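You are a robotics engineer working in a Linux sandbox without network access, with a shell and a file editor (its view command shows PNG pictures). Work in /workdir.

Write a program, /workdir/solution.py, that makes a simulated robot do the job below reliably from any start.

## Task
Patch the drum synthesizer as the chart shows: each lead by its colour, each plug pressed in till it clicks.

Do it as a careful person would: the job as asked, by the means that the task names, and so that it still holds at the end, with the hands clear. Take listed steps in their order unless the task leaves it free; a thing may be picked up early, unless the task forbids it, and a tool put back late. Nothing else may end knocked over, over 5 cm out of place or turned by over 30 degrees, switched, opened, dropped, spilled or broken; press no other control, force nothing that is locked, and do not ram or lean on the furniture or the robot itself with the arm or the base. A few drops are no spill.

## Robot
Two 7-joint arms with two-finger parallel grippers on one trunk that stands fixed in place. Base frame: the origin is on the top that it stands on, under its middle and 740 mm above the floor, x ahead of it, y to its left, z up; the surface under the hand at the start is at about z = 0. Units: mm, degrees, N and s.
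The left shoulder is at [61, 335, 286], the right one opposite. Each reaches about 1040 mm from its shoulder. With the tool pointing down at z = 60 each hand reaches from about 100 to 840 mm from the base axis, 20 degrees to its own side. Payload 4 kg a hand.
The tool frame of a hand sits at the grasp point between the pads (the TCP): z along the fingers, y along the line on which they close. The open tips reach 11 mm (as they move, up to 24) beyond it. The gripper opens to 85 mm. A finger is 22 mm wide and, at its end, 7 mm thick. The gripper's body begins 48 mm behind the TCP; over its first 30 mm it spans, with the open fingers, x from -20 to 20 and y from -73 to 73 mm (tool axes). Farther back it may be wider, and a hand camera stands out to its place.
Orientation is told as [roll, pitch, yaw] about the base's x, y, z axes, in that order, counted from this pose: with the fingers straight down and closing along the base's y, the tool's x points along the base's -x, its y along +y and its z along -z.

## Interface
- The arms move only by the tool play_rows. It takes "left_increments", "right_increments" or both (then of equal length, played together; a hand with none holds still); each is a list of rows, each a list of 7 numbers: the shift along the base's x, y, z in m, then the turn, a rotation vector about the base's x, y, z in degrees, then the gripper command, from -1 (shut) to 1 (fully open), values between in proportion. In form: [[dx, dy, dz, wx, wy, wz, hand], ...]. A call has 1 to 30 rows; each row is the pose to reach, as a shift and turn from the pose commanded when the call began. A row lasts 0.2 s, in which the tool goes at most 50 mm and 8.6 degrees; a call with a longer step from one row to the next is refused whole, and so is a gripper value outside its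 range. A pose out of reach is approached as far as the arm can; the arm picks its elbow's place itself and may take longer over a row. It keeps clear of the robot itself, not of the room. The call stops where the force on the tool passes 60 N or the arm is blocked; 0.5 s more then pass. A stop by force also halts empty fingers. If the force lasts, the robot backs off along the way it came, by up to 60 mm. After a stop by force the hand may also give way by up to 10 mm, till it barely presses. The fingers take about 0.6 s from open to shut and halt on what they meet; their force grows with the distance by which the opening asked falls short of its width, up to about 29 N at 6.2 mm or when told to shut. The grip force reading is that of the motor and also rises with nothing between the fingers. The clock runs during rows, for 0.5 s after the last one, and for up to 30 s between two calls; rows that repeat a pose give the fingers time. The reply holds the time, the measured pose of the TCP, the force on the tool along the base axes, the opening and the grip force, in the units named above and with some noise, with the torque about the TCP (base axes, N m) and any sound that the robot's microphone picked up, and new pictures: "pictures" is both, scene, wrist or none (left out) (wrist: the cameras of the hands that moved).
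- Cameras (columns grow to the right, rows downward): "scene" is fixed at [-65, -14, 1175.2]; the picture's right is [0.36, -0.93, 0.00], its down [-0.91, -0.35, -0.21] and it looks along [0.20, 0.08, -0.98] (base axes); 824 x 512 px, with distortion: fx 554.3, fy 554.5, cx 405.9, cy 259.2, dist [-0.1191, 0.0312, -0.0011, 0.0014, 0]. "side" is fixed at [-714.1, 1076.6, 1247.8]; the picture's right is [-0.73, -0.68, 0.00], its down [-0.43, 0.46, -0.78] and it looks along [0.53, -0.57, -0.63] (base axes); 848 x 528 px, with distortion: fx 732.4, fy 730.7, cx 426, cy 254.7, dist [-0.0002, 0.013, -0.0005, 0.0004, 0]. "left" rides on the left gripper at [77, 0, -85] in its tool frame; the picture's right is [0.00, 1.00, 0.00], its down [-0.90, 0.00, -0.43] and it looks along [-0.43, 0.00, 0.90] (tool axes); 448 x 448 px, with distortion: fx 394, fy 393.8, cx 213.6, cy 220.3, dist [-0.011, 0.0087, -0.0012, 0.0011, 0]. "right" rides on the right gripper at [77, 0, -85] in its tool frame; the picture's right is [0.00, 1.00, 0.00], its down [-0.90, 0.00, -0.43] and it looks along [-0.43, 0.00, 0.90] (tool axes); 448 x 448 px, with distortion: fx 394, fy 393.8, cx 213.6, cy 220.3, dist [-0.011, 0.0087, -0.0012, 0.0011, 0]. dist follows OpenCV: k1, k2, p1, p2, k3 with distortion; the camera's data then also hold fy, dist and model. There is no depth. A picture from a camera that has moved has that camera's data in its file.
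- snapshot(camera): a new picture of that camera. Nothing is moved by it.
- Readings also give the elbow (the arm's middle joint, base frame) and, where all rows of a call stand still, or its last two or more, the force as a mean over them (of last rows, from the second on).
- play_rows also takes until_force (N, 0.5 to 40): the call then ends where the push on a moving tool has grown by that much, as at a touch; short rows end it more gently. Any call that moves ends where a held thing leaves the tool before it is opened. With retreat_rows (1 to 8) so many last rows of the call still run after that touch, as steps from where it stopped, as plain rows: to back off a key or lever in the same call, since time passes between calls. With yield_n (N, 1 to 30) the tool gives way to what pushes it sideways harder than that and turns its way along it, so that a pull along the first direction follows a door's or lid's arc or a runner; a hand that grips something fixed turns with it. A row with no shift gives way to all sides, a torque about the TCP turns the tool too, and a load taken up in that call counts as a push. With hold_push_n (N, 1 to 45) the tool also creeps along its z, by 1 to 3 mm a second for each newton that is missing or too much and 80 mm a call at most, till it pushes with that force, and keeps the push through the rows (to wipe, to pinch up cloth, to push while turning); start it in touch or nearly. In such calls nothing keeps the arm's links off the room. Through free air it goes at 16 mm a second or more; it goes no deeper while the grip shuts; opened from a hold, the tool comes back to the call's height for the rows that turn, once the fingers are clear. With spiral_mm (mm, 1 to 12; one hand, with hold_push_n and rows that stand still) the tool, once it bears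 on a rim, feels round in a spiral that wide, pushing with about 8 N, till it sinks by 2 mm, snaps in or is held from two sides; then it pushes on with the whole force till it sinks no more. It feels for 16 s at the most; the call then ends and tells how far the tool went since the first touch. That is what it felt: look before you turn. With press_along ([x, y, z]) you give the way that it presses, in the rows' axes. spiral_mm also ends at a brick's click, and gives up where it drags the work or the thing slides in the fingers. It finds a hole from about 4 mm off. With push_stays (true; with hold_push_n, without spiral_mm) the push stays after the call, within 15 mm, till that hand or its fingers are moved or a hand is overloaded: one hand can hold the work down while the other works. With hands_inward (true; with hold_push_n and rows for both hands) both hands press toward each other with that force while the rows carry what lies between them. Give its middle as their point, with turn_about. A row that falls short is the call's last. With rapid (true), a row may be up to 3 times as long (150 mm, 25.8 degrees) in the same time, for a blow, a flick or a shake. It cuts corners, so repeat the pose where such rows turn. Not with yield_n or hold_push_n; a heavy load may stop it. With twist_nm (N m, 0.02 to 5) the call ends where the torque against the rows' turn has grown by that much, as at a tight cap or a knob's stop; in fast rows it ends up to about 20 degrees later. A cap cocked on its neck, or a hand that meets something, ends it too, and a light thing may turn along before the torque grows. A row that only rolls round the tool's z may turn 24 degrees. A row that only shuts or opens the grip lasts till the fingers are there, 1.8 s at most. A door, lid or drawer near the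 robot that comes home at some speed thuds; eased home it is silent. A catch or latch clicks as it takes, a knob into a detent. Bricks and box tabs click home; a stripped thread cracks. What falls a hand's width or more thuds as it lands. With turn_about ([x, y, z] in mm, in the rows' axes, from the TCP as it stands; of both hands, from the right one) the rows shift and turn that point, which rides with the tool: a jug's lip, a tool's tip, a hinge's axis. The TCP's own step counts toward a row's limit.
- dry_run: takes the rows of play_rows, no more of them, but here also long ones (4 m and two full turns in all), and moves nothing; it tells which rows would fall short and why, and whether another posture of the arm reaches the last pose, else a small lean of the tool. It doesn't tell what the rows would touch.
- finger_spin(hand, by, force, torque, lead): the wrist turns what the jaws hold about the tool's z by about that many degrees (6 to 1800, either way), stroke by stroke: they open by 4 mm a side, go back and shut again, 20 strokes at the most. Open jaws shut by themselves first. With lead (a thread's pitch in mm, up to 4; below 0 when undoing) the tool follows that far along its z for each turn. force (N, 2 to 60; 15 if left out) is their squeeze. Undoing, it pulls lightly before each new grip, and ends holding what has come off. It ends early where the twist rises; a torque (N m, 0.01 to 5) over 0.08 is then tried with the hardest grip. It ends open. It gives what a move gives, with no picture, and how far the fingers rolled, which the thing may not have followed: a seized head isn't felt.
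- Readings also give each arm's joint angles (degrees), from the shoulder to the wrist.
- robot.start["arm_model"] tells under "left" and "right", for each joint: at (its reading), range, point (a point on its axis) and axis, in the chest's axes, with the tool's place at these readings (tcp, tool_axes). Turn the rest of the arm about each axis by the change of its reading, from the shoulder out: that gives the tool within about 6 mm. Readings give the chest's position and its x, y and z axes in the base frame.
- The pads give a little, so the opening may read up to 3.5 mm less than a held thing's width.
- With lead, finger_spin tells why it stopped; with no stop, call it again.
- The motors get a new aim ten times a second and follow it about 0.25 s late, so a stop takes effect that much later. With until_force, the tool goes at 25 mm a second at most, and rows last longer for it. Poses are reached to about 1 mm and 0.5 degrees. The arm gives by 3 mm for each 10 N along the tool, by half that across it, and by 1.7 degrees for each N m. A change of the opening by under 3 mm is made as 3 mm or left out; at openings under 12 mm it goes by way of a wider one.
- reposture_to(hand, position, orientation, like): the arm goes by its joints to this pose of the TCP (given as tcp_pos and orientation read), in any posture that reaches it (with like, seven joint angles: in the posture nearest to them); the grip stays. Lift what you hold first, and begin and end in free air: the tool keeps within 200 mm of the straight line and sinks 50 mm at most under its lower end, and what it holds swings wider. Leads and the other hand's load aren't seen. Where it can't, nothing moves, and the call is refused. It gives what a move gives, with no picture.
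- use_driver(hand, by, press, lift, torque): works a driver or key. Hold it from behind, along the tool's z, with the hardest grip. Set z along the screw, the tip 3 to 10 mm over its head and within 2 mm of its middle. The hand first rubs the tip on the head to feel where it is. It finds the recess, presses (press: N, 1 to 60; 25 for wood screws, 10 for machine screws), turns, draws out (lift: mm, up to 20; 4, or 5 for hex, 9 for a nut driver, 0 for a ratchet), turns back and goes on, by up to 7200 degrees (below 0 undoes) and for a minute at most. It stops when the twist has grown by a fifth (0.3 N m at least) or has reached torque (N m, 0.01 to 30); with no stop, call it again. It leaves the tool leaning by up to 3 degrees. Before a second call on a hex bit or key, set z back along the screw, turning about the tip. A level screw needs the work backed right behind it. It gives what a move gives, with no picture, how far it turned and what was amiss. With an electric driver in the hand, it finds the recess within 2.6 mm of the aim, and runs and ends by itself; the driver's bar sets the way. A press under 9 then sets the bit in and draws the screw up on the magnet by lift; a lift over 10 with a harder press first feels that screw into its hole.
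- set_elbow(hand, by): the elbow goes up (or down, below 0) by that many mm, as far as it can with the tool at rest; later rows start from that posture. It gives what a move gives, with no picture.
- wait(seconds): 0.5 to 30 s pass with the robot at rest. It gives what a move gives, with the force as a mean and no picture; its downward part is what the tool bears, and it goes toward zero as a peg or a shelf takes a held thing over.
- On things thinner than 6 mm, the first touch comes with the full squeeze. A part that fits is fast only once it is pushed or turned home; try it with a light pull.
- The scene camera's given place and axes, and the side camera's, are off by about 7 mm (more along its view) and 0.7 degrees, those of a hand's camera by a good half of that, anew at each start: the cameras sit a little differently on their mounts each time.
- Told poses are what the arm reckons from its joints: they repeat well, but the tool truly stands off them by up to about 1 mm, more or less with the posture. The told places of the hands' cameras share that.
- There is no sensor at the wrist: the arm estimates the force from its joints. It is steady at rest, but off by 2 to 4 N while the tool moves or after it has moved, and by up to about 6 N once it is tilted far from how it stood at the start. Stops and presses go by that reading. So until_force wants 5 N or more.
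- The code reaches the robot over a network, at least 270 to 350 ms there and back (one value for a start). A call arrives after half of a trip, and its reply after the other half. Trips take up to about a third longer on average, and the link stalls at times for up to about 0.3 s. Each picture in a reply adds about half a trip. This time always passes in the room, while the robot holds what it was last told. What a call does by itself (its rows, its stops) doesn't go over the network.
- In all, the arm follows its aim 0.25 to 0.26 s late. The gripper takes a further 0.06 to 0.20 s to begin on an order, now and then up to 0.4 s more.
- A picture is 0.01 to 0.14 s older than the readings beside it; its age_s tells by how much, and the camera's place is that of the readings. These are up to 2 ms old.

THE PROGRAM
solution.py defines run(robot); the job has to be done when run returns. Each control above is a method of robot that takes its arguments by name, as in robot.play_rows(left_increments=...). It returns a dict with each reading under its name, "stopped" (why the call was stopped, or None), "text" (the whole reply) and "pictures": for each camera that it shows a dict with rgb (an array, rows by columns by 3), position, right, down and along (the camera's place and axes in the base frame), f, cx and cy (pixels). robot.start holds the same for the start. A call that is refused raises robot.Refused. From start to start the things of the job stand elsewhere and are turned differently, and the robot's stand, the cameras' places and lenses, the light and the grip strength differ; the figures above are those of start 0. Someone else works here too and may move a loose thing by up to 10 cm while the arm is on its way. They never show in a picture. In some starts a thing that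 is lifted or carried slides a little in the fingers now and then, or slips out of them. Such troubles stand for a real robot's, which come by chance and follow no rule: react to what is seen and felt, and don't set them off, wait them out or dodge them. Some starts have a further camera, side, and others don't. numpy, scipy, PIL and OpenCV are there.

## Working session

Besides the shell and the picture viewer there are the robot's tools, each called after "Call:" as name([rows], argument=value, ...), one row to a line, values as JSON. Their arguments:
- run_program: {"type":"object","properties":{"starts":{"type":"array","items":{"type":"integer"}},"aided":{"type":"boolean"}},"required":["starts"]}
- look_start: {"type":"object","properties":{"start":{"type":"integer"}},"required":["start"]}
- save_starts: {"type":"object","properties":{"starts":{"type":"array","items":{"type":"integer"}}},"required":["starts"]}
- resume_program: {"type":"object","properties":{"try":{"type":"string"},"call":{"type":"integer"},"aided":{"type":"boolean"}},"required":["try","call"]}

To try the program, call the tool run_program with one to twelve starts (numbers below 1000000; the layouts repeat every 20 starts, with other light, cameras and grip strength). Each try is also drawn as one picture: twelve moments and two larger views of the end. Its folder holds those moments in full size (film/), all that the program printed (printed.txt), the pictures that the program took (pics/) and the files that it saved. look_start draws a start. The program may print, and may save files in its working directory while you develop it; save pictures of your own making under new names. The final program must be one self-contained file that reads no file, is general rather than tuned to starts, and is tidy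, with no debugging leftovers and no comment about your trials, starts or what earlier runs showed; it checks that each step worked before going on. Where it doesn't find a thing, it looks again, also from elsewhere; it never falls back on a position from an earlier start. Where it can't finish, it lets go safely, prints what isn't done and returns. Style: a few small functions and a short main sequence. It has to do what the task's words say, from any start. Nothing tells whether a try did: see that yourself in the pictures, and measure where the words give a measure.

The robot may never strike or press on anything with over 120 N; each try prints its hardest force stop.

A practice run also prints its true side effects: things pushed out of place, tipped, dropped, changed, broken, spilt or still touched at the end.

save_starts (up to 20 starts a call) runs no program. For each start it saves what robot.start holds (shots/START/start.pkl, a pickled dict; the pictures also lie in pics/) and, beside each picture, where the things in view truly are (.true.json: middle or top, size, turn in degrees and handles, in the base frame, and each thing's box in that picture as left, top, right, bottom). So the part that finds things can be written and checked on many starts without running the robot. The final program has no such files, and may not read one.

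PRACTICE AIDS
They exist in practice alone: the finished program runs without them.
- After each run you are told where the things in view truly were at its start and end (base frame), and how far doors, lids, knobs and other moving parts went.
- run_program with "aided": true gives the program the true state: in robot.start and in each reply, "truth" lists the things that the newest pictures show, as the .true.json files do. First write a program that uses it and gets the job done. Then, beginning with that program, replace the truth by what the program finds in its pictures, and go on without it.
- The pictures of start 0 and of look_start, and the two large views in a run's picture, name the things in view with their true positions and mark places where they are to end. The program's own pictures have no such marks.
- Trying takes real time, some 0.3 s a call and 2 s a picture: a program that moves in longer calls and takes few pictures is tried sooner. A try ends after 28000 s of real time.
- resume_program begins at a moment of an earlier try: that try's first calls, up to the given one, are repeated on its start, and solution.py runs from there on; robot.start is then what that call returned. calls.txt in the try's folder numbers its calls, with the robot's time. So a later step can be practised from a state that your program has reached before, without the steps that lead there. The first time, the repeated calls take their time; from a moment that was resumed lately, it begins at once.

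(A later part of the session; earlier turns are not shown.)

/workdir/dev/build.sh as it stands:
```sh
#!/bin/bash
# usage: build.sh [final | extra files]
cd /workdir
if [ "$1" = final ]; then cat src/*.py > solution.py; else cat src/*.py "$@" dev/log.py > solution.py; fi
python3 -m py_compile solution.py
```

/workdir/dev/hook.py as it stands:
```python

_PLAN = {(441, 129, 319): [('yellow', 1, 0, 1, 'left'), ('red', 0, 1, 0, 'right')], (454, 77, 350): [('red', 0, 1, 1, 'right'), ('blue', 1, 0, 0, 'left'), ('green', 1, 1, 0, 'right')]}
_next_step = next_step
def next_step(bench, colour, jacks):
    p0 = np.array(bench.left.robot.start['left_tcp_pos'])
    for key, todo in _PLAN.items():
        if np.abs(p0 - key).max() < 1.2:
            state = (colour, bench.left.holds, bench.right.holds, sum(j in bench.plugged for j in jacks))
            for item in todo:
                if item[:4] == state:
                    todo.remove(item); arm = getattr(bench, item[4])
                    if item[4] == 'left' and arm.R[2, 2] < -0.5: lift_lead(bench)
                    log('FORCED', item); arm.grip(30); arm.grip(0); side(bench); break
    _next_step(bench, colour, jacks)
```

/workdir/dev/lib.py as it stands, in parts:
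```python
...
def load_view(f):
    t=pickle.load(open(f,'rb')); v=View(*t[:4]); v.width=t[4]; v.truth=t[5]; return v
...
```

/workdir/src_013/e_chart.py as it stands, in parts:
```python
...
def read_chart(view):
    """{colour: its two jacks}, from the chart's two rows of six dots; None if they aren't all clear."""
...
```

```bash
cd /workdir && cat src/a_geo.py src/b_arm.py src/c_synth.py
```

```text
"""Patch the drum synthesizer as its chart shows.

The plugs lie flat but go in upright, so each is turned between the hands: the left hand
picks it up by its pin, the right hand takes it by its body and presses it in.
Lengths are in mm and angles in degrees, in the base frame unless said otherwise.
"""
from itertools import product
from typing import NamedTuple

import cv2
import numpy as np
from scipy import ndimage
from scipy.optimize import least_squares
from scipy.spatial.transform import Rotation

X, Y, Z = np.eye(3)
TOOL_DOWN = np.diag([-1.0, 1.0, -1.0])
FINGERTIP = 24.0                                # beyond the TCP, with the fingers nearly shut
PIN, BODY, PLUG_RADIUS = 14.0, 26.0, 6.0
PITCH, ROW_GAP, PANEL_Z = 54.0, 48.0, 50.0
MODULES = ("STEPS", "FILTER", "CLOCK", "ECHO", "DRUM", "AMP")
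JACKS = np.array([[ROW_GAP * (0.5 - row), PITCH * (2.5 - module), 0]       # IN, OUT, IN, OUT, ...
                  for module in range(6) for row in (0, 1)])


class Trouble(Exception):
    """A step did not work; the message says which."""


# ---------------------------------------------------------------- geometry

def unit(v):
    return np.asarray(v, float) / np.linalg.norm(v)


def turn(axis, angle):
    return Rotation.from_rotvec(angle * np.asarray(axis), degrees=True).as_matrix()


def rotvec(R):
    return Rotation.from_matrix(R).as_rotvec(degrees=True)


def heading(angle):
    return turn(Z, angle) @ X


def tool_axes(z, x):
    z = unit(z)
    x = unit(x - z * np.dot(x, z))
    return np.column_stack([x, np.cross(z, x), z])


def downward(side, lean=0):
    """Tool axes with the fingers down and the camera toward side; lean tips the fingers that way."""
    R = tool_axes(-Z, side)
    return R @ turn(Y, lean)


def grid(centre, half, step):
    t = np.arange(-half, half + step / 2, step)
    a, b = np.meshgrid(t, t, indexing="ij")
    return np.stack([a, b, 0 * a], -1) + centre


# ---------------------------------------------------------------- arms and their cameras

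class View:
    """A picture of a hand's camera, with the pose of the tool and the camera's mount on it."""

    def __init__(self, picture, tcp, R, mount):
        self.picture, self.rgb, self.tcp, self.R = picture, picture["rgb"], tcp, R
        axes = turn(Y, -25.46) @ np.column_stack([Y, -X, Z])
        self.origin = tcp + R @ ([77, 0, -85] + axes @ mount[:3])
        self.axes = R @ axes @ turn(mount[3:], 1)
        self.lens = np.array([[picture["f"], 0, picture["cx"]], [0, picture["fy"], picture["cy"]], [0, 0, 1]])
        self.dist = np.asarray(picture["dist"], float)

    def project(self, points):
        k1, k2, p1, p2, k3 = self.dist
        c = (points - self.origin) @ self.axes
        x, y = (np.clip(c[..., i] / np.maximum(c[..., 2], 1e-3), -1, 1) for i in (0, 1))
        r = x * x + y * y
        bent = np.stack([x * k + 2 * p1 * x * y + p2 * (r + 2 * x * x),
                         y * k + 2 * p2 * x * y + p1 * (r + 2 * y * y)], -1)
        return bent * np.diag(self.lens)[:2] + self.lens[:2, 2]

    def on_plane(self, pixels, point, normal=Z):
        flat = cv2.undistortPoints(np.reshape(pixels, (-1, 1, 2)).astype(float), self.lens, self.dist)[:, 0]
        rays = np.c_[flat, np.ones(len(flat))] @ self.axes.T
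        return self.origin + rays * ((point - self.origin) @ normal / (rays @ normal))[:, None]

    def sample(self, points, image=None):
        """The picture (or an image made of it) at a 2D array of points; zero outside it."""
        pixels = self.project(points).astype(np.float32)
        return cv2.remap(self.rgb if image is None else image, pixels, None, cv2.INTER_LINEAR)


class Chain:
    """Kinematics of one arm."""

    def __init__(self, start, hand):
        model, chest = start["arm_model"][hand], np.array(start["chest position"])
        self.at, self.axis = np.array(model["at"]), np.array([unit(a) for a in model["axis"]])
        self.point, self.tcp = model["point"] + chest, model["tcp"] + chest
        self.R = Rotation.from_matrix(np.transpose(model["tool_axes"])).as_matrix()
        self.low, self.high = np.transpose(model["range"])
        self.side = np.sign(self.point[0][1])

    def forward(self, q):
        R, shift, points, axes = np.eye(3), np.zeros(3), [], []
        turns = Rotation.from_rotvec(self.axis * (q - self.at)[:, None], degrees=True).as_matrix()
        for axis, point, T in zip(self.axis, self.point, turns):
            points.append(R @ point + shift)
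            axes.append(R @ axis)
            shift, R = shift + R @ (point - T @ point), R @ T
        return R @ self.tcp + shift, R @ self.R, np.array(points), np.array(axes)

    def posture(self, p, R):
        """Joint angles for a pose, with the elbow up and out; None if it is out of reach."""
        wrist = p - 310 * R[:, 2] - self.point[1]
        q = np.array([-self.side * np.degrees(np.arctan2(wrist[1], wrist[0])) - 15, 40, -30, 100, 20, 60, 0])
        for i in range(50):
            tcp, now, points, axes = self.forward(q)
            error = np.r_[(p - tcp) / 300, np.radians(rotvec(R @ now.T))]
            J = np.vstack([np.cross(axes, tcp - points).T / 300, axes.T])
            wish = np.zeros(7)
            if i < 40:
                wish[:3] = np.cross(axes[:3], points[3] - points[:3]) @ [0.35, 0.35 * self.side, 1] / 1000
            step = wish + J.T @ np.linalg.solve(J @ J.T + 1e-3 * np.eye(6), error - J @ wish)
            q = q + np.degrees(step * min(1, 0.4 / np.abs(step).max()))
            q[::2] = (q[::2] + 180) % 360 - 180
            q[1::2] = np.clip(q[1::2], self.low[1::2] + 3, self.high[1::2] - 3)
        return q if np.linalg.norm(error) < 3e-3 and np.abs(q).max() < 168 else None


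class Arm:
    """One arm. Both arms share the dict of the newest readings."""

    def __init__(self, robot, hand, readings):
        self.robot, self.hand, self.readings = robot, hand, readings
        self.chain = Chain(robot.start, hand)
        self.opening = self.width
        self.mount = np.zeros(6)

    @property
    def p(self):
        return np.array(self.readings[self.hand + "_tcp_pos"])

    @property
    def R(self):
        angles = self.readings[self.hand + "_orientation"]
        return Rotation.from_euler("xyz", angles, degrees=True).as_matrix() @ TOOL_DOWN

    @property
    def width(self):
        return self.readings[self.hand + "_grip_width"]

    @property
    def holds(self):
        return self.opening == 0 and self.width > 2

    def rows(self, shift, rotation, fractions):
        grip = float(np.clip(self.opening / 42.5 - 1, -1, 1))
        return {self.hand + "_increments": [[*map(float, f * np.r_[shift / 1000, rotation]), grip] for f in fractions]}

    def play(self, shift=np.zeros(3), fractions=(1, 1), **options):
        self.readings.update(self.robot.play_rows(**self.rows(shift, np.zeros(3), fractions), **options))
        return self.readings.pop("heard", None)

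    def grip(self, opening):
        self.opening = opening
        self.play(fractions=(1, 1, 1, 1))

    def look(self):
        self.play(pictures="wrist")
        return View(self.readings["pictures"][self.hand], self.p, self.R, self.mount)

    def move(self, p, R=None, pace=35):
        move_together({self: (p, self.R if R is None else R)}, pace)

    def travel(self, p, R):
        """Go to a pose by the joints, ending in a posture that leaves room to work."""
        q = self.chain.posture(np.asarray(p, float), R)
        if q is None:
            raise Trouble(f"the {self.hand} arm cannot reach {np.round(p)}")
        angles = Rotation.from_matrix(R @ TOOL_DOWN).as_euler("xyz", degrees=True)
        self.readings.update(self.robot.reposture_to(hand=self.hand, position=[*map(float, p)],
                                                     orientation=angles.tolist(), like=q.tolist()))


def move_together(goals, pace=35):
    """Move arms on straight lines to their (position, axes), at about pace mm a row."""
    steps = {arm: (p - arm.p, rotvec(R @ arm.R.T)) for arm, (p, R) in goals.items()}
    count = max(max(np.linalg.norm(shift) / pace, np.linalg.norm(rotation) / 5.5) for shift, rotation in steps.values())
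    count = int(np.clip(np.ceil(count), 1, 29))
    u = np.r_[np.arange(1, count + 1) / count, 1]
    rows = {}
    for arm, step in steps.items():
        rows.update(arm.rows(*step, u - 0.35 * np.sin(2 * np.pi * u) / (2 * np.pi)))
    arm.readings.update(arm.robot.play_rows(**rows))
    for arm, (p, R) in goals.items():
        if np.linalg.norm(arm.p - p) > 6 or np.linalg.norm(rotvec(R @ arm.R.T)) > 4:
            raise Trouble(f"the {arm.hand} arm fell short: {arm.readings['stopped']}")


def calibrate(arm, views):
    """Find how the camera sits on the hand, from the outline of the open fingers."""
    image = np.max([view.rgb.mean(2) for view in views], 0).astype(np.float32)
    y, points, tangents = arm.width / 2, [], []
    for side in (-1, 1):
        for a, b, n in (((6, y, 11), (-6, y, 11), 10), ((-11, y, 4), (-11, y, -14), 10),
                        ((10, y + 4.5, 9.1), (10, y + 1.5, 9.1), 4)):
            line = np.linspace(a, b, n) * [1, side, 1]
            points += list(line)
            tangents += [side * unit(line[1] - line[0])] * n
    points, mount = np.array(points), np.zeros(6)

    def seen(mount, points):
        return View(views[0].picture, np.zeros(3), np.eye(3), mount).project(points)

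    for reach in (30, 10, 5):
        along = seen(mount, points + tangents) - seen(mount, points)
        outward = along[:, ::-1] * [-1, 1] / np.linalg.norm(along, axis=1, keepdims=True)
        scan = seen(mount, points)[:, None] + np.arange(-reach, reach, 0.25)[:, None] * outward[:, None]
        profile = cv2.remap(image, scan.astype(np.float32), None, cv2.INTER_LINEAR, borderMode=cv2.BORDER_REPLICATE)
        edges = scan[np.arange(len(scan)), ndimage.gaussian_filter1d(profile, 4, order=1).argmax(1)]
        mount = least_squares(lambda m: np.r_[((seen(m, points) - edges) * outward).sum(1), m / [8, 8, 16, .8, .8, .8]],
                              mount, loss="soft_l1", f_scale=0.5).x
    arm.mount = mount


# ---------------------------------------------------------------- seeing the synthesizer

class Panel:
    """Where the jacks are: the middle of their grid and its turn."""

    def __init__(self, centre, yaw):
        self.centre, self.yaw, self.R = np.array([centre[0], centre[1], PANEL_Z]), yaw, turn(Z, yaw)
        self.jacks = self.centre + JACKS @ self.R.T

    def gap(self, points):
        """The distance of points from the synthesizer's case."""
        local = (points - self.centre) @ self.R
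        return np.linalg.norm(local - np.clip(local, [-54, -173, -PANEL_Z], [98, 173, -2]), axis=-1)


def find_stripes(view, near):
    """A rough Panel, from the light, dark and teal stripes of the modules."""
    points = grid([near[0], near[1], PANEL_Z], 360, 4.0)
    image = view.sample(points, cv2.GaussianBlur(view.rgb, (0, 0), 1.5)).astype(np.float32)
    log, seen = np.log(image + 12), image.sum(2) > 0
    features = np.dstack([log.mean(2), 3 * (log[..., 1] - log[..., 0])])
    features = (features - np.median(features[seen], 0)) * seen[..., None]
    stripes = np.array([[.4, -.2], [-.7, -.2], [.4, -.2], [-.5, 1.5], [.4, -.2], [-.7, -.2]], np.float32)
    found = []
    for yaw in range(-50, 51, 2):
        u, v, _ = np.moveaxis(grid(0, 200, 4.0) @ turn(Z, yaw), -1, 0)
        module = np.floor(3 - v / PITCH).astype(int)
        pattern = stripes[module % 6] * ((module >= 0) & (module < 6) & (u > -48) & (u < 100))[..., None]
        score = cv2.matchTemplate(features, pattern, cv2.TM_CCORR) / (pattern ** 2).sum()
        found.append((score.max(), yaw, *points[50:-50, 50:-50].reshape(-1, 3)[score.argmax()]))
    _, yaw, *centre = max(found)
    return Panel(centre, yaw)


def find_holes(view, centre, half):
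    """Places and strengths of dark discs with a brighter ring all round, at the panel's height."""
    points = grid(centre, half, 0.5)
    seen = cv2.erode(view.sample(points, np.ones(view.rgb.shape[:2], np.uint8)), np.ones((21, 21)))
    log = cv2.GaussianBlur(np.log(view.sample(points, view.rgb.mean(2).astype(np.float32)) + 15), (0, 0), 0.8)
    outer, inner = (np.array([ndimage.shift(log, r * heading(a)[:2], order=1) for a in range(0, 360, 45)])
                    for r in (5.4, 2.2))
    strength = seen * (outer.min(0) - np.maximum(log, inner.mean(0)))
    smooth = cv2.GaussianBlur(outer.mean(0) - inner.mean(0), (0, 0), 1.0)
    holes = []
    for i, j in np.argwhere((strength > 0.06) & (strength == cv2.dilate(strength, np.ones((11, 11))))):
        patch = (slice(i - 2, i + 3), slice(j - 2, j + 3))
        weight = np.maximum(smooth[patch] - 0.7 * smooth[patch].max(), 1e-6)
        holes.append([*np.average(points[patch].reshape(-1, 3), 0, weight.ravel()), strength[i, j]])
    return np.reshape(holes, (-1, 4))


def fit_panel(view, rough, shift=30, swing=5):
    """The Panel near a rough one that most holes agree with, and the jacks seen as holes."""
    holes, best = find_holes(view, rough.centre, 180), (0, [], [])
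    for yaw in rough.yaw + np.linspace(-swing, swing, 3 * swing + 1):
        offsets = holes[None, :, :3] - Panel(rough.centre, yaw).jacks[:, None]
        jack, hole = np.nonzero(np.linalg.norm(offsets, axis=2) < shift)
        offsets = offsets[jack, hole]
        votes = np.maximum(0, 1 - ((offsets[:, None] - offsets) ** 2).sum(2) / 9) * (0.3 + np.minimum(holes[hole, 3], 0.5))
        for vote in votes:
            if vote.sum() > best[0]:
                best = (vote.sum(), jack[vote > 0], hole[vote > 0])
    _, jack, hole = best
    if not len(jack):
        return rough, []

    def misfit(v):
        return np.append(Panel(v, v[2]).jacks[jack] - holes[hole, :3], (v[2] - rough.yaw) / (swing + 0.1))

    fit = least_squares(misfit, [*rough.centre[:2], rough.yaw], loss="soft_l1", f_scale=0.5).x
    return Panel(fit, fit[2]), list(jack)
```

```bash
cd /workdir && cat src/d_plug.py src/e_chart.py
```

```text
# ---------------------------------------------------------------- seeing plugs

HUES = {"yellow": (52, 18), "red": (-2, 15), "blue": (220, 20), "green": (128, 37), "orange": (23, 12)}


def colour_mask(rgb, colour):
    """How strongly each pixel has the colour; zero where it has another or none."""
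    hue, saturation, value = cv2.split(cv2.cvtColor(rgb.astype(np.float32) / 255, cv2.COLOR_RGB2HSV))
    middle, spread = HUES[colour]
    off = np.abs((hue - middle + 180) % 360 - 180)
    return np.maximum(saturation * value - 0.08, 0) * np.clip((spread - off) / 3, 0, 1)


def plug_scores(view, mask, middles, axes, margin):
    """How well the mask shows the outline of a plug's body at each middle, its pin along each axis."""
    ray = middles - view.origin
    across = np.cross(axes, ray)
    across /= np.linalg.norm(across, axis=1, keepdims=True)
    rim = np.cross(axes, across) * np.where((ray * axes).sum(1, keepdims=True) > 0, 1, -1)
    r, h = PLUG_RADIUS, BODY / 2
    probes = np.array([[[(u, r + m, 0) for u in (-10, -5, 0, 5, 10)],
                        [(u, -r - m, 0) for u in (-10, -5, 0, 5, 10)],
                        [(h + m, v, r - 0.5) for v in (-2, -1, 0, 1, 2)],
                        [(-h - u, 0 if m < 0 else v, -r / 2) for u, v in ((3, 6), (5, -6), (7, 6), (9, -6), (11, 7))]]
                       for m in (-margin, margin)])
    probes = np.vstack([probes.reshape(-1, 3), [(u, 0, 0) for u in (-8, 0, 8)]])
    points = middles[:, None] + probes @ np.stack([axes, across, rim], 1)
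    seen = np.vstack([view.sample(part, mask) for part in np.array_split(points, len(points) // 20000 + 1)])
    full = np.maximum(0.75 * seen[:, -3:].mean(1, keepdims=True), 0.08)
    inside, outside = np.moveaxis(np.minimum(seen[:, :-3] / full, 1).reshape(-1, 2, 4, 5).mean(3), 1, 0)
    contrast = inside - outside
    return (contrast.mean(1) + contrast.min(1)) / 2


def find_plugs(view, colour, near, reach, normal=Z, axis=X, swing=180, least=0.7):
    """(middle of the body, direction of the pin) of plugs in the plane through near, clearest first."""
    mask = colour_mask(view.rgb, colour)
    plane = np.array([axis, np.cross(normal, axis), normal])

    def scored(middles, directions, margin):
        middles, directions = np.repeat(middles, len(directions), 0), np.tile(directions, (len(middles), 1))
        return middles, directions, plug_scores(view, mask, middles, directions, margin)

    def fan(direction, swing, step):
        return np.array([turn(normal, a) @ direction for a in np.arange(-swing, swing + 1, step)])

    spots = near + grid(0, reach, 2.0) @ plane
    spots = spots[cv2.blur(view.sample(spots, mask), (3, 3)) > 0.06]
    if not len(spots):
        return []
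    middles, directions, scores = scored(spots, fan(axis, swing, 10), 2.0)
    plugs = []
    for _ in range(6):
        k = scores.argmax()
        if scores[k] < 0.65 * least:
            break
        m, d, s = scored(middles[k] + grid(0, 4, 0.4).reshape(-1, 3) @ plane, fan(directions[k], 12, 1.5), 0.9)
        weights = np.maximum(s - s.max() + 0.06, 0)
        middle, direction = weights @ m / weights.sum(), unit(weights @ d)
        if plug_scores(view, mask, middle[None], direction[None], 2.0)[0] > least:
            plugs.append((middle, direction))
        scores[np.linalg.norm(middles - middles[k], axis=1) < 14] = 0
    return plugs


def find_hanging_plug(view, colour, near, reach):
    """(middle, pin) of a plug that hangs before the camera; its size in the picture tells how far off it is."""
    for depth in (0, -30, 30, 60):
        for middle, pin in find_plugs(view, colour, near + depth * Y, reach, Y, -Z, 70):
            spots = grid(0, 1.5, 0.25).reshape(-1, 3) @ [Z, X, Y] + middle
            spots = np.vstack([spots + farther * unit(middle - view.origin) for farther in range(-42, 43, 3)])
            scores = plug_scores(view, colour_mask(view.rgb, colour), spots, np.tile(pin, (len(spots), 1)), 0.3)
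            return np.average(spots, 0, np.maximum(scores - scores.max() + 0.1, 0)), pin
    raise Trouble("the hanging plug was not seen")


# ---------------------------------------------------------------- reading the chart

def disc(size):
    return cv2.getStructuringElement(cv2.MORPH_ELLIPSE, (size, size))


def find_dots(view):
    """Pixels of the small dark or coloured discs that lie on a lighter ground."""
    darkest = cv2.GaussianBlur(view.rgb.min(2), (0, 0), 0.7)
    ink = 1 - darkest / (cv2.morphologyEx(darkest, cv2.MORPH_CLOSE, disc(25)) + 1.0)
    solid = cv2.morphologyEx(ink.astype(np.float32), cv2.MORPH_OPEN, disc(7))
    _, _, stats, middles = cv2.connectedComponentsWithStats((solid > 0.3).astype(np.uint8))
    return middles[(stats[:, 4] < 350) & (stats[:, 2:4].max(1) < 24)]


def read_chart(view):
    """{colour: its two jacks}, from the chart's two rows of six dots; None if they aren't all clear."""
    dots = find_dots(view)
    flat = view.on_plane(dots, 130 * Z)[:, :2] if len(dots) else dots
    rows = []
    for left, right in np.ndindex(len(dots), len(dots)):
        span = flat[left] - flat[right]
        if 200 < span[1] < 450 and abs(span[0]) < span[1]:
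            misses = np.linalg.norm(flat - np.linspace(flat[left], flat[right], 6)[:, None], axis=2)
            if misses.min(1).max() < 6:
                rows.append(misses.argmin(1))
    masks = {colour: cv2.blur(colour_mask(view.rgb, colour), (5, 5)) for colour in HUES}
    for upper, lower in np.ndindex(len(rows), len(rows)):
        if all(flat[rows[upper], 0] > flat[rows[lower], 0] + 15):
            x, y = np.rint(dots[np.c_[rows[upper], rows[lower]].ravel()]).astype(int).T
            patch = {colour: np.flatnonzero(mask[y, x] > 0.1).tolist() for colour, mask in masks.items()}
            if all(sorted(jack % 2 for jack in jacks) == [0, 1] for jacks in patch.values()):
                return patch
    return None
```

```bash
cd /workdir && cat src/f_skill.py src/g_main.py
```

```text
# ---------------------------------------------------------------- looking round

PARK = {"left": (np.array([380, 480, 380]), downward(heading(-30))),
        "right": (np.array([540, -380, 450]), downward(X))}
TABLE_VIEWS = [("left", (290, -170, 300), -90, 25), ("left", (340, 430, 330), 0, 0),
               ("right", (450, -100, 350), 0, 10), ("left", (430, 220, 380), 0, 10),
               ("right", (250, 80, 330), 0, 0), ("right", (400, -420, 330), 0, 0)]


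class Bench:
    """The two arms, the panel as last seen, the colour of the plug in each jack, and the grasps that missed."""

    def __init__(self, robot):
        readings = dict(robot.start)
        self.left, self.right = Arm(robot, "left", readings), Arm(robot, "right", readings)
        self.panel, self.plugged, self.missed = None, {}, []


def ramp(rows):
    return [*np.linspace(1 / rows, 1, rows), 1]


def park(arm):
    """Draw an empty hand back and up, and take it out of the other's way."""
    p, R = PARK[arm.hand]
    if np.linalg.norm(arm.p - p) > 10:
        if arm.opening == 0:
            arm.grip(24)
        if arm.p[2] < 280 or arm.R[2, 2] > -0.5:
            arm.play(-100 * arm.R[:, 2], ramp(5))
        if arm.p[2] < 280:
            arm.play((300 - arm.p[2]) * Z, ramp(7))
        arm.travel(p, R)


def look_from(bench, hand, p, side, lean):
    arm, other = (bench.left, bench.right) if hand == "left" else (bench.right, bench.left)
    park(other)
    if arm.p[2] < 280 or arm.R[2, 2] > -0.5:
        park(arm)
    arm.travel(np.array(p, float), downward(heading(side), lean))
    if arm.opening < 85:
        arm.grip(85)
    return arm.look()


def wake(arm):
    """Take the arm from its first pose to its parking place, calibrating its camera on the way."""
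    views = [arm.look()]
    arm.play((400 - arm.p[2]) * Z, ramp(6))
    views.append(arm.look())
    arm.travel(*PARK[arm.hand])
    calibrate(arm, views + [arm.look()])


def find_chart(bench):
    for x, y in ((460, 250), (460, 340), (440, 160), (460, 430), (380, 250), (520, 280)):
        patch = read_chart(look_from(bench, "left", (x, y, 460), -150, 0))
        if patch:
            return patch
    raise Trouble("the chart could not be read")


def note_panel(bench, view, least=3):
    """Keep where the view shows the synthesizer, if enough empty jacks bear it out."""
    panel, seen = fit_panel(view, find_stripes(view, view.tcp - 70 * X))
    if bench.panel: log('PANEL', len(seen), panel.centre - bench.panel.centre, panel.yaw - bench.panel.yaw)
    if len(seen) >= least:
        bench.panel = panel
    return len(seen) >= least


def find_panel(bench, least):
    places = ((310, 80, 330), (330, 170, 330), (330, -30, 330), (400, 80, 380))
    if not any(note_panel(bench, look_from(bench, "right", p, 0, 0), least) for p in places):
        raise Trouble("the synthesizer was not found")


def lying_plugs(bench, view, colour, near, reach):
    """Plugs of the colour that lie on the table or on the synthesizer."""
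    return [(middle, pin) for floor, on_top in ((0, False), (PANEL_Z - 2, True))
            for middle, pin in find_plugs(view, colour, np.r_[near[:2], floor + PLUG_RADIUS], reach)
            if on_top == (bench.panel.gap(middle * [1, 1, 0]) == 0)]


# ---------------------------------------------------------------- picking up

PIN_GRIP = np.array([13, 0, 17])        # the front of the plug's body in the left tool's frame
HAND = np.array([[0, 0, 10, 8], [0, 0, -20, 26], [0, 0, -60, 42], [0, 0, -110, 45], [70, 0, -100, 38],  # spheres:
                 [-40, 0, -85, 25], [0, 0, -170, 45], [0, 0, -240, 45], [0, 0, -310, 55]])            # x, y, z, radius


def clearance(bench, p, R):
    """The least gap between a hand and the table, the synthesizer, its plugs and the robot's posts."""
    middles = p + HAND[:, :3] @ R.T
    posts = [(arm.chain.point[1], radius, low) for arm in (bench.left, bench.right)
             for radius, low in ((50, 0), (85, 260))] + [(np.array([10, 0, 900]), 50, 0)]
    posts += [(bench.panel.jacks[jack] + 50 * Z, 6, 0) for jack in bench.plugged]
    gaps = [middles[:, 2], bench.panel.gap(middles)]
    for top, radius, low in posts:
        gaps.append(np.linalg.norm(middles - np.clip(middles, [*top[:2], low], top), axis=1) - radius)
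    return (np.min(gaps, 0) - HAND[:, 3]).min()


class Grasp(NamedTuple):
    """A way to take a lying plug: how far ahead of its middle, the camera's side, and the hand's three slants."""
    middle: np.ndarray
    pin: np.ndarray
    ahead: float
    side: int
    lean: float
    roll: float
    twist: float

    @property
    def fit_to_offer(self):
        return (self.ahead, self.side, self.lean) == (26, -1, 0)

    @property
    def opening(self):
        return (14 if self.ahead > 20 else 20) + abs(self.twist) / 3.5

    def pose(self, back=0, up=0):
        R = turn(Z, self.twist) @ turn(self.pin, self.roll) @ downward(self.side * self.pin, self.lean)
        p = self.middle + self.ahead * self.pin + 7.5 * np.clip(self.lean / 20, -1, 1) * R[:, 0]
        return p - (19 + back) * R[:, 2] + (up + max(0, abs(self.roll) / 4 - 0.5)) * Z, R

    def crowding(self, view):
        """The share of the fingers' landing place that other plugs and cords take up."""
        p, R = self.pose(-19)
        spots = p + grid(0, 1, 0.1) * [11, self.opening / 2 + 8, 0] @ R.T
        along = np.clip((spots - self.middle) @ self.pin, -2 * BODY, BODY / 2 - 4)
        apart = np.linalg.norm(spots - self.middle - along[..., None] * self.pin, axis=2) > 10
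        return (apart & (np.ptp(view.sample(spots), axis=2) > 60)).mean()


def plan_grasp(bench, view, plugs):
    """The easiest free grasp: one fit to offer if that can be done, else one by which to move the plug."""
    styles = [*product([26], (1, -1), [0], (0, -8, 8), (0, -15, 15)),
              *product([22], [1], (15, 30), (0, -8, 8), [0]), *product([22], [-1], (-15, -30), (0, -8, 8), [0]),
              *product((0, 10, -22), (1, -1), (0, 15, -15, 30, -30, 42), (0, -10, 10), (0, -30, 30))]

    def cost(grasp):
        misses = sum(np.linalg.norm(grasp.middle - old.middle) < 8 and grasp.ahead == old.ahead for old in bench.missed)
        slant = abs(grasp.lean) + 2 * abs(grasp.roll) + abs(grasp.twist)
        return slant + 600 * grasp.crowding(view) + 70 * misses + (0 if grasp.fit_to_offer else 60 + abs(grasp.ahead))

    for grasp in sorted((Grasp(*plug, *style) for plug in plugs for style in styles), key=cost):
        poses = (grasp.pose(), grasp.pose(45), grasp.pose(45, 130))
        if all(clearance(bench, *pose) > 0 and bench.left.chain.posture(*pose) is not None for pose in poses):
            return grasp
    return None


def find_lead(bench, colour):
    """A grasp for a plug that two pictures show at the same place, as they do only for one that lies there."""
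    for hand, *pose in TABLE_VIEWS:
        arm, view = getattr(bench, hand), look_from(bench, hand, *pose)
        middle = view.on_plane([224, 190], 0 * Z)[0]
        plugs = lying_plugs(bench, view, colour, middle, 330)
        if plugs:
            arm.move(arm.p + 50 * np.sign((plugs[0][0] - arm.p) @ arm.R[:, 1]) * arm.R[:, 1])
            again = lying_plugs(bench, arm.look(), colour, middle, 330)
            plugs = [plug for plug in plugs if any(np.linalg.norm(plug[0] - other[0]) < 3.5 for other in again)]
            grasp = plan_grasp(bench, view, plugs)
            if grasp:
                return grasp
    raise Trouble("no plug of the lead was found within reach")


def pick_up(bench, colour):
    """Take a plug of the lead by its pin in the left hand, or else move it to where that can be done."""
    arm, grasp = bench.left, find_lead(bench, colour)
    log('GRASP', *grasp)
    park(bench.right)
    arm.opening = grasp.opening
    arm.travel(*grasp.pose(45, 130))
    arm.move(*grasp.pose(45))
    seen = [plug for plug in lying_plugs(bench, arm.look(), colour, grasp.middle, 12) if plug[1] @ grasp.pin > 0.9]
    if seen:
        grasp = Grasp(*min(seen, key=lambda plug: np.linalg.norm(plug[0] - grasp.middle)), *grasp[2:])
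        arm.move(*grasp.pose(15), pace=15)
        arm.play(grasp.pose()[0] - arm.p, ramp(5), until_force=10)
        if arm.p[2] < grasp.pose()[0][2] + 4.5:
            arm.grip(0)
        arm.play(-45 * arm.R[:, 2], ramp(4))
    if not arm.holds:
        bench.missed.append(grasp)
        raise Trouble("the grasp missed the plug" if seen else "the plug has moved")
    if not grasp.fit_to_offer or arm.width > 5:
        put_down(arm, (335, 440) if arm.p[1] > 150 else (360, -170))


def put_down(arm, spot):
    """Lay what the hand holds on the table."""
    try:
        arm.move(np.r_[arm.p[:2], max(arm.p[2], 140)])
        arm.move(np.r_[spot[:2], 140], downward(arm.R[:, 0]))
    finally:
        arm.play((38 - arm.p[2]) * Z, ramp(10), until_force=10)
        arm.grip(26)


# ---------------------------------------------------------------- turning a plug upright

GRIP_LEAN, PIN_TIP = 12, np.array([4.4, 0, 44.8])      # the plug's slant and tip in the right tool's frame
OFFER = turn(Y, -30) @ -Z               # where the pin points as it is handed over
FACE = np.cross(OFFER, Y)               # the side from which the right hand comes
OFFERING = tool_axes(-Y, -OFFER)
HANGING = np.array([372, -70, 215])     # about where the lower plug of a hanging lead is


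def offer_pose(front):
    return front - OFFERING @ PIN_GRIP, OFFERING


def body_grip(front, pin):
    R = tool_axes(pin - np.tan(np.radians(GRIP_LEAN)) * FACE, FACE)
    return front + PIN * pin - R @ PIN_TIP, R


def lift_lead(bench):
    """Lift the lead clear with the left hand and offer the plug."""
    left = bench.left
    park(bench.right)
    if left.R[2, 2] < -0.5:
        left.move(np.r_[left.p[:2], max(left.p[2], 200)])
        high = np.array([390, np.clip(left.p[1], -150, 400), 390])
        left.move(high)
        if left.R[:, 0] @ Y > -0.7:
            left.travel(high, downward(-Y))
    else:
        left.move(np.r_[max(left.p[0], 350), left.p[1], 390])
    left.move(*offer_pose(np.array([395, -40, 400])))
    bench.right.move(np.array([490, -180, 480]), downward(X, 18))


def hand_over(bench, colour):
    """The right hand takes the offered plug by its body, and the left hand lets go of the pin."""
    left, right = bench.left, bench.right
    front = left.p + left.R @ PIN_GRIP
    p, R = body_grip(front, OFFER)
    right.opening = 32
    right.move(np.r_[right.p[:2], max(right.p[2], p[2] + 70)])
    for aside in (0, -22, 12):
        right.move(p - 45 * R[:, 2] + 75 * FACE + aside * Y, R)
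        seen = find_plugs(right.look(), colour, front - BODY / 2 * OFFER, 22, FACE, OFFER, 50, least=0.5)
        if seen:
            break
    else:
        raise Trouble("the offered plug was not seen")
    middle, pin = seen[0]
    log('OFFER', aside, middle + BODY / 2 * pin - front, pin - OFFER)
    p, R = body_grip(middle + BODY / 2 * pin, unit(pin + OFFER))
    right.move(p - 25 * R[:, 2] + 30 * FACE, R)
    right.move(p, R, pace=12)
    right.grip(0)
    if not 10 < right.width < 14:
        right.grip(32)
        right.move(p - 25 * R[:, 2] + 30 * FACE)
        raise Trouble("the right hand missed the plug's body")
    left.grip(24)
    left.move(left.p + 45 * Y)
    left.move(left.p + 70 * Y)


def hang_lead(bench, spin):
    """Let the lead hang from the right hand, turned by spin, with the left hand level beside it."""
    left, right = bench.left, bench.right
    left.opening, level = 50, left.R[2, 2] > -0.5
    if level:
        left.move(np.r_[left.p[0], max(left.p[1], right.p[1] + 130), left.p[2]])
    right.move(np.r_[right.p[:2], max(right.p[2], 400)])
    right.move(HANGING + turn(Z, spin) @ [38, 30, 300], downward(heading(spin), 18))
    if not level:
        left.travel(np.array([390, 300, 390]), downward(-Y))
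        left.move(*offer_pose(np.array([395, 150, 350])))
    left.move(np.r_[max(left.p[0], 370), left.p[1:]])


def catch_other_end(bench, colour):
    """Take the pin of the hanging plug with the left hand."""
    left, right, level = bench.left, bench.right, tool_axes(-Y, Z)
    middle, grip = HANGING, PIN_GRIP + [BODY / 2, 0, -5]
    for opening, side, back, reach in ((50, 30, 140, 80), (34, 18, 55, 25)):
        left.opening, seen = opening, []
        for aside in (side, -side):
            left.move(middle - level @ grip + [aside, back, 0], level)
            seen.append(find_hanging_plug(left.look(), colour, middle, reach))
        middle, pin = np.mean(seen, 0)
    log('HANG', middle, 100 * pin, seen[0][0] - seen[1][0])
    R = tool_axes(-Y, -pin)
    left.move(middle - R @ grip + 40 * Y, R)
    left.move(middle - R @ grip, pace=12)
    left.grip(0)
    if not 2 < left.width < 5:
        left.grip(34)
        left.move(left.p + 50 * Y)
        raise Trouble("the left hand missed the hanging pin")
    move_together({left: (HANGING + 110 * Z, level), right: (HANGING + [10, -120, 175], downward(X, -GRIP_LEAN))})


# ---------------------------------------------------------------- plugging in

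def above(jack, height):
    """The right hand's pose with the pin's tip that high over a jack; far to the left it turns, for reach."""
    R = downward(heading(-np.clip((jack[1] - 210) / 3, 0, 50)), -GRIP_LEAN)
    return jack + height * Z - R @ PIN_TIP, R


def beside(jack, height, aside=120):
    """The left hand's pose as it holds the other end of the lead near a jack."""
    return offer_pose(np.array([max(jack[0] + 100, 300), jack[1] + aside, jack[2] + height]))


def bring_over(bench, jack):
    """Carry the lead in both hands to over the jack."""
    left, right = bench.left, bench.right
    move_together({left: beside(bench.panel.jacks[jack], 280), right: above(bench.panel.jacks[jack] + 70 * X, 250)})
    note_panel(bench, right.look())
    for upper, lower in ((270, 230), (150, 110)):
        move_together({left: beside(bench.panel.jacks[jack], upper), right: above(bench.panel.jacks[jack], lower)})


def offer_second(bench, seated):
    """Bring the free end of a half plugged lead to where the right hand reaches it."""
    jack = bench.panel.jacks[seated]
    if jack[1] > 80:
        bench.right.move(*above(np.r_[jack[0] + 50, 100, jack[2]], 230))
        bench.left.move(*beside(jack, 150, 200 - jack[1]))


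def carry_second(bench, jacks):
    """Carry the free end of a half plugged lead to between its two jacks."""
    park(bench.left)
    bench.right.move(*above(bench.panel.jacks[jacks].mean(0) + 40 * X, 125))
    note_panel(bench, bench.right.look())


def aim(bench, jack):
    """Hover over the jack, and tell where its hole is."""
    right = bench.right
    right.move(*above(bench.panel.jacks[jack], 90))
    for aside in ([0, 0, 0], [15, -30, 25]):
        right.move(*above(bench.panel.jacks[jack] + aside, 45))
        panel, seen = fit_panel(right.look(), bench.panel, 5, 0)
        if seen:
            log('AIM', jack, aside, len(seen), panel.jacks[jack] - bench.panel.jacks[jack])
            right.move(*above(panel.jacks[jack], 45))
            return panel.jacks[jack]
    right.play(50 * Z, ramp(4))
    raise Trouble("the jacks are not where they were")


def plug_in(bench, colour, jack, holders, sweep):
    """Feel the pin into the jack, press till it clicks, and let go. A sweep first brushes cords aside."""
    right, hole = bench.right, aim(bench, jack)
    across = sweep * bench.panel.R[:, 1]
    for aside, height, pace in ((24, 45, 20), (24, 12, 10), (24, 4, 4), (-16, 4, 8), (0, 4, 8)) if sweep else ():
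        right.move(*above(hole + aside * across, height), pace)
    if not sweep:
        right.move(*above(hole, 12), pace=10)
        right.move(*above(hole, 4), pace=4)
    if not all(arm.holds for arm in holders):
        raise Trouble("a plug has slipped out of the hand")
    heard = right.play(fractions=[1] * 10, hold_push_n=25, press_along=[0, 0, -1], spiral_mm=3)
    log('SPIRAL', right.p + right.R @ PIN_TIP - hole, heard)
    if heard != "snap" and (right.p + right.R @ PIN_TIP - hole)[2] < -5:
        heard = right.play(-26 * Z, ramp(14), until_force=38)
        log('PUSH', right.p + right.R @ PIN_TIP - hole, heard)
    if heard != "snap":
        right.play(60 * Z, ramp(8))
        raise Trouble("the plug did not click")
    bench.plugged[jack] = colour
    right.grip(26)
    right.play(40 * Z + 15 * X, ramp(5))
    right.play(100 * Z + 30 * X, ramp(5))


def pull_out(bench, jack):
    """Draw a plug out again with the right hand, while the left holds the synthesizer down."""
    left, right = bench.left, bench.right
    find_panel(bench, 3)
    hole, panel = bench.panel.jacks[jack], bench.panel
    spot = panel.centre + panel.R @ [45, min(JACKS[jack][1] + 1.5 * PITCH, 150), 0]
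    R = downward(panel.R @ heading(65), -35)
    right.opening = 26
    for pose, pace in ((above(hole + 45 * X, 126), 35), (above(hole + 15 * X, 26), 25), (above(hole, -14.5), 8)):
        right.move(*pose, pace)
    right.grip(0)
    if not 10 < right.width < 14:
        right.grip(26)
        raise Trouble("the right hand missed the seated plug")
    left.grip(0)
    left.travel(spot - 250 * R[:, 2], R)
    left.move(spot - FINGERTIP * R[:, 2] + 12 * Z - 40 * R[:, 2])
    left.move(spot - FINGERTIP * R[:, 2] + 12 * Z, pace=12)
    left.play(fractions=[1] * 12, hold_push_n=40, press_along=[0, 0, -1], push_stays=True)
    right.play(45 * Z, ramp(20))
    left.play(50 * Z, ramp(6))
    if not right.holds:
        raise Trouble("the seated plug did not come out")
    del bench.plugged[jack]
    park(left)


# ---------------------------------------------------------------- the job

def next_step(bench, colour, jacks, retry):
    """Do what the lead needs next, going by what the hands hold; a retry does it a little differently."""
    left, right = bench.left, bench.right
    seated = [jack for jack in jacks if jack in bench.plugged]
    jack, sweep = max(set(jacks) - set(seated)), retry and (-1) ** retry
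    if right.holds and seated:
        carry_second(bench, jacks)
        plug_in(bench, colour, jack, [right], sweep)
    elif right.holds and left.holds:
        bring_over(bench, jack)
        plug_in(bench, colour, jack, [left, right], sweep)
    elif right.holds:
        hang_lead(bench, (0, 0, 45, -45, 85, -85, 20, -20)[retry])
        catch_other_end(bench, colour)
    elif left.holds and seated:
        offer_second(bench, seated[0])
        hand_over(bench, colour)
    elif left.holds:
        lift_lead(bench)
        hand_over(bench, colour)
    elif seated:
        pull_out(bench, seated[0])
    else:
        pick_up(bench, colour)


def attempt(step, bench, *details):
    """Whether the step went without trouble."""
    try:
        step(bench, *details)
    except (Trouble, bench.left.robot.Refused) as trouble:
        log('TROUBLE', step.__name__, *details[:1], trouble); side(bench)
        return False
    return True


def let_go(bench):
    """Lay down whatever is held, in front of the synthesizer, and park both hands."""
    if bench.left.holds and bench.right.holds:
        bench.left.grip(24)
    for arm in sorted((bench.left, bench.right), key=lambda arm: arm.holds):
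        if arm.holds:
            put_down(arm, bench.panel.centre + bench.panel.R @ [140, -100, 0])
        park(arm)


def patch_lead(bench, colour, jacks):
    retry = 0
    for _ in range(40):
        if all(jack in bench.plugged for jack in jacks):
            return
        retry = 0 if attempt(next_step, bench, colour, jacks, retry) else retry + 1
        if retry == 8:
            break
    attempt(let_go, bench)


def check_patch(bench):
    """Look at the panel, and strike off any plug whose jack shows empty."""
    view = look_from(bench, "right", bench.panel.centre + [90, 0, 280], 0, 0)
    panel, empty = fit_panel(view, bench.panel, 5, 0)
    log('CHECK', sorted(int(j) for j in empty))
    for jack in set(empty) & set(bench.plugged):
        body = panel.jacks[jack] + np.linspace(4 * Z, 22 * Z, 10)[None]
        if view.sample(body, colour_mask(view.rgb, bench.plugged[jack])).max() < 0.1:
            del bench.plugged[jack]


def run(robot):
    bench = Bench(robot)
    try:
        wake(bench.left)
        wake(bench.right)
        patch = find_chart(bench)
        find_panel(bench, 5)
    except (Trouble, robot.Refused) as trouble:
        print("No lead is patched:", trouble)
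        return
    for _ in range(2):
        for colour, jacks in patch.items():
            patch_lead(bench, colour, jacks)
        attempt(check_patch, bench)
        undone = [colour for colour, jacks in patch.items() if not set(jacks) <= set(bench.plugged)]
        if not undone:
            break
    attempt(let_go, bench)
    print("Not patched: " + ", ".join(undone) if undone else "All leads are patched.")
```

```bash
cd /workdir && cat > dev/t13.py <<'E'
exec(open('/workdir/dev/lib.py').read())
log=lambda *a:0
good=dict(yellow=[0,5],red=[1,8],blue=[2,9],green=[3,6],orange=[7,10])
for run in sorted(glob.glob('/workdir/runs/01[023]_start*')):
    vs=sorted(glob.glob(run+'/v*.pkl'))
    out=[]
    for f in vs[6:9]:
        p=read_chart(load_view(f)); out.append('ok' if p==good else ('None' if p is None else str(p)))
    print(run[-12:],[f[-8:-4] for f in vs[6:9]],out)
E
python3 dev/t13.py; cat dev/lib.py; cat dev/log.py; cat dev/mkhook.py; cat dev/sum.sh
```

```text
s/010_start0 ['v012', 'v015', 'v018'] ['ok', 'None', 'None']
s/010_start1 ['v012', 'v015', 'v018'] ['ok', 'None', 'None']
s/012_start2 ['v012', 'v015', 'v018'] ['ok', 'None', 'None']
s/012_start3 ['v012', 'v015', 'v018'] ['ok', 'None', 'None']
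s/012_start4 ['v012', 'v014', 'v016'] ['None', 'None', 'ok']
/013_start10 ['v012', 'v015', 'v018'] ['ok', 'None', 'None']
/013_start11 ['v012', 'v015', 'v018'] ['ok', 'None', 'None']
/013_start14 ['v012', 'v015', 'v018'] ['ok', 'None', 'None']
/013_start15 ['v012', 'v015', 'v018'] ['ok', 'None', 'None']
s/013_start2 ['v012', 'v015', 'v018'] ['ok', 'None', 'None']
s/013_start5 ['v012', 'v015', 'v018'] ['ok', 'None', 'None']
s/013_start6 ['v012', 'v015', 'v018'] ['ok', 'None', 'None']
s/013_start7 ['v012', 'v015', 'v018'] ['ok', 'None', 'None']
s/013_start8 ['v012', 'v014', 'v016'] ['ok', 'None', 'ok']
s/013_start9 ['v012', 'v015', 'v018'] ['ok', 'None', 'None']
import glob,pickle,json,sys
for _f in sorted(glob.glob('/workdir/src/*.py')): exec(open(_f).read())
np.set_printoptions(precision=1,suppress=True,linewidth=170)
def load_view(f):
    t=pickle.load(open(f,'rb')); v=View(*t[:4]); v.width=t[4]; v.truth=t[5]; return v
def start(s): return pickle.load(open(f'/workdir/shots/{s}/start.pkl','rb'))

# ---- practice-only logging wrapper
import pickle as _pk, traceback as _tb, sys as _sys
_LOG = open('log.txt', 'w', buffering=1)
def log(*a):
    print(*[np.round(x, 1).tolist() if isinstance(x, np.ndarray) else round(x, 2) if isinstance(x, float) else x for x in a], file=_LOG)
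class _Proxy:
    def __init__(s, r): s._r = r; s.start = r.start; s.Refused = r.Refused; s.n = 0
    def __getattr__(s, name):
        def call(**kw):
            f = _sys._getframe(1); chain = []
            while f and f.f_code.co_name not in ('run', '<module>'):
                chain.append(f.f_code.co_name); f = f.f_back
            chain = [c for c in chain[::-1] if c not in ('play', 'move_together')]
            try: rep = getattr(s._r, name)(**kw)
            except Exception as e:
                log('REFUSED', '/'.join(chain), name, str(e)[:300]); raise
            s.n += 1
            if name == 'dry_run': return rep
            hands = [h for h in ('left', 'right') if h + '_increments' in kw or kw.get('hand') == h]
            known = ('t', 'left', 'right', 'chest', 'truth')
            extra = [l for l in rep['text'].split('\n') if l and not l.startswith(known)]
            log(s.n, 't%.0f' % rep.get('t', -1), '/'.join(chain[-3:]), *['%s p%s F%s w%s q%s' % (h[0], rep[h + '_tcp_pos'], np.round(rep[h + '_contact_force']).astype(int).tolist(), rep[h + '_grip_width'], np.round(rep[h + '_joint angles']).astype(int).tolist()) for h in hands], *extra)
            return rep
        return call
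_look = Arm.look
def _logged_look(s):
    v = _look(s); n = s.robot.n
    _pk.dump((v.picture, v.tcp, v.R, s.mount, s.width, s.readings.get('truth')), open('v%03d.pkl' % n, 'wb'))
    cv2.imwrite('v%03d.png' % n, v.rgb[:, :, ::-1]); return v
Arm.look = _logged_look
def side(bench):
    robot = bench.left.robot
    cam = 'side' if 'side' in robot.start['pictures'] else 'scene'
    cv2.imwrite('s%03d.png' % robot.n, robot.snapshot(camera=cam)['pictures'][cam]['rgb'][:, :, ::-1])
_run = run
def run(robot):
    try: _run(_Proxy(robot))
    except Exception: log(_tb.format_exc()); print('EXC', _tb.format_exc()[-300:])
# usage: mkhook.py "{start:[(colour, left holds, right holds, seated, hand to drop)]}"  -> dev/hook.py (practice only: forced drops)
import sys,pickle
plan=eval(sys.argv[1])
P={tuple(round(x) for x in pickle.load(open(f'/workdir/shots/{s}/start.pkl','rb'))['left_tcp_pos']):v for s,v in plan.items()}
open('/workdir/dev/hook.py','w').write('''
_PLAN = %r
_next_step = next_step
def next_step(bench, colour, jacks, retry):
    p0 = np.array(bench.left.robot.start['left_tcp_pos'])
    for key, todo in _PLAN.items():
        if np.abs(p0 - key).max() < 1.2:
            state = (colour, bench.left.holds, bench.right.holds, sum(j in bench.plugged for j in jacks))
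            for item in todo:
                if item[:4] == state:
                    todo.remove(item); arm = getattr(bench, item[4])
                    if item[4] == 'left' and arm.R[2, 2] < -0.5: lift_lead(bench)
                    log('FORCED', item); arm.grip(30); arm.grip(0); side(bench); break
    _next_step(bench, colour, jacks, retry)
'''%P)
#!/bin/bash
# sum.sh runprefix [pattern]
for d in $(ls -d /workdir/runs/$1_start* | sort -t t -k4 -n); do echo "== ${d##*/} seats $(grep -c -E '^(SPIRAL|PUSH).*snap' $d/log.txt) push $(grep -c ^PUSH $d/log.txt) body $(grep -c '^GRASP.*False' $d/log.txt) $(grep ^CHECK $d/log.txt | tr -d ' ' | tr '\n' ' ') $(tail -1 $d/printed.txt | cut -c1-60)"
awk -v pat="${2:-^(TROUBLE|REFUSED|FORCED)}" '/^[0-9]+ t/{n=$1} $0~pat{print "  ",n,$0}' $d/log.txt | sed 's/next_step //; s/TROUBLE //; s/, /,/g' | cut -c1-150; done
```

```bash
cd /workdir && python3 dev/mkhook.py "{14:[('yellow',1,0,1,'left'),('red',0,1,0,'right')],15:[('red',0,1,1,'right'),('blue',1,0,0,'left'),('green',1,1,0,'right')]}" && dev/build.sh dev/hook.py && wc -l solution.py
```

```text
966 solution.py
```

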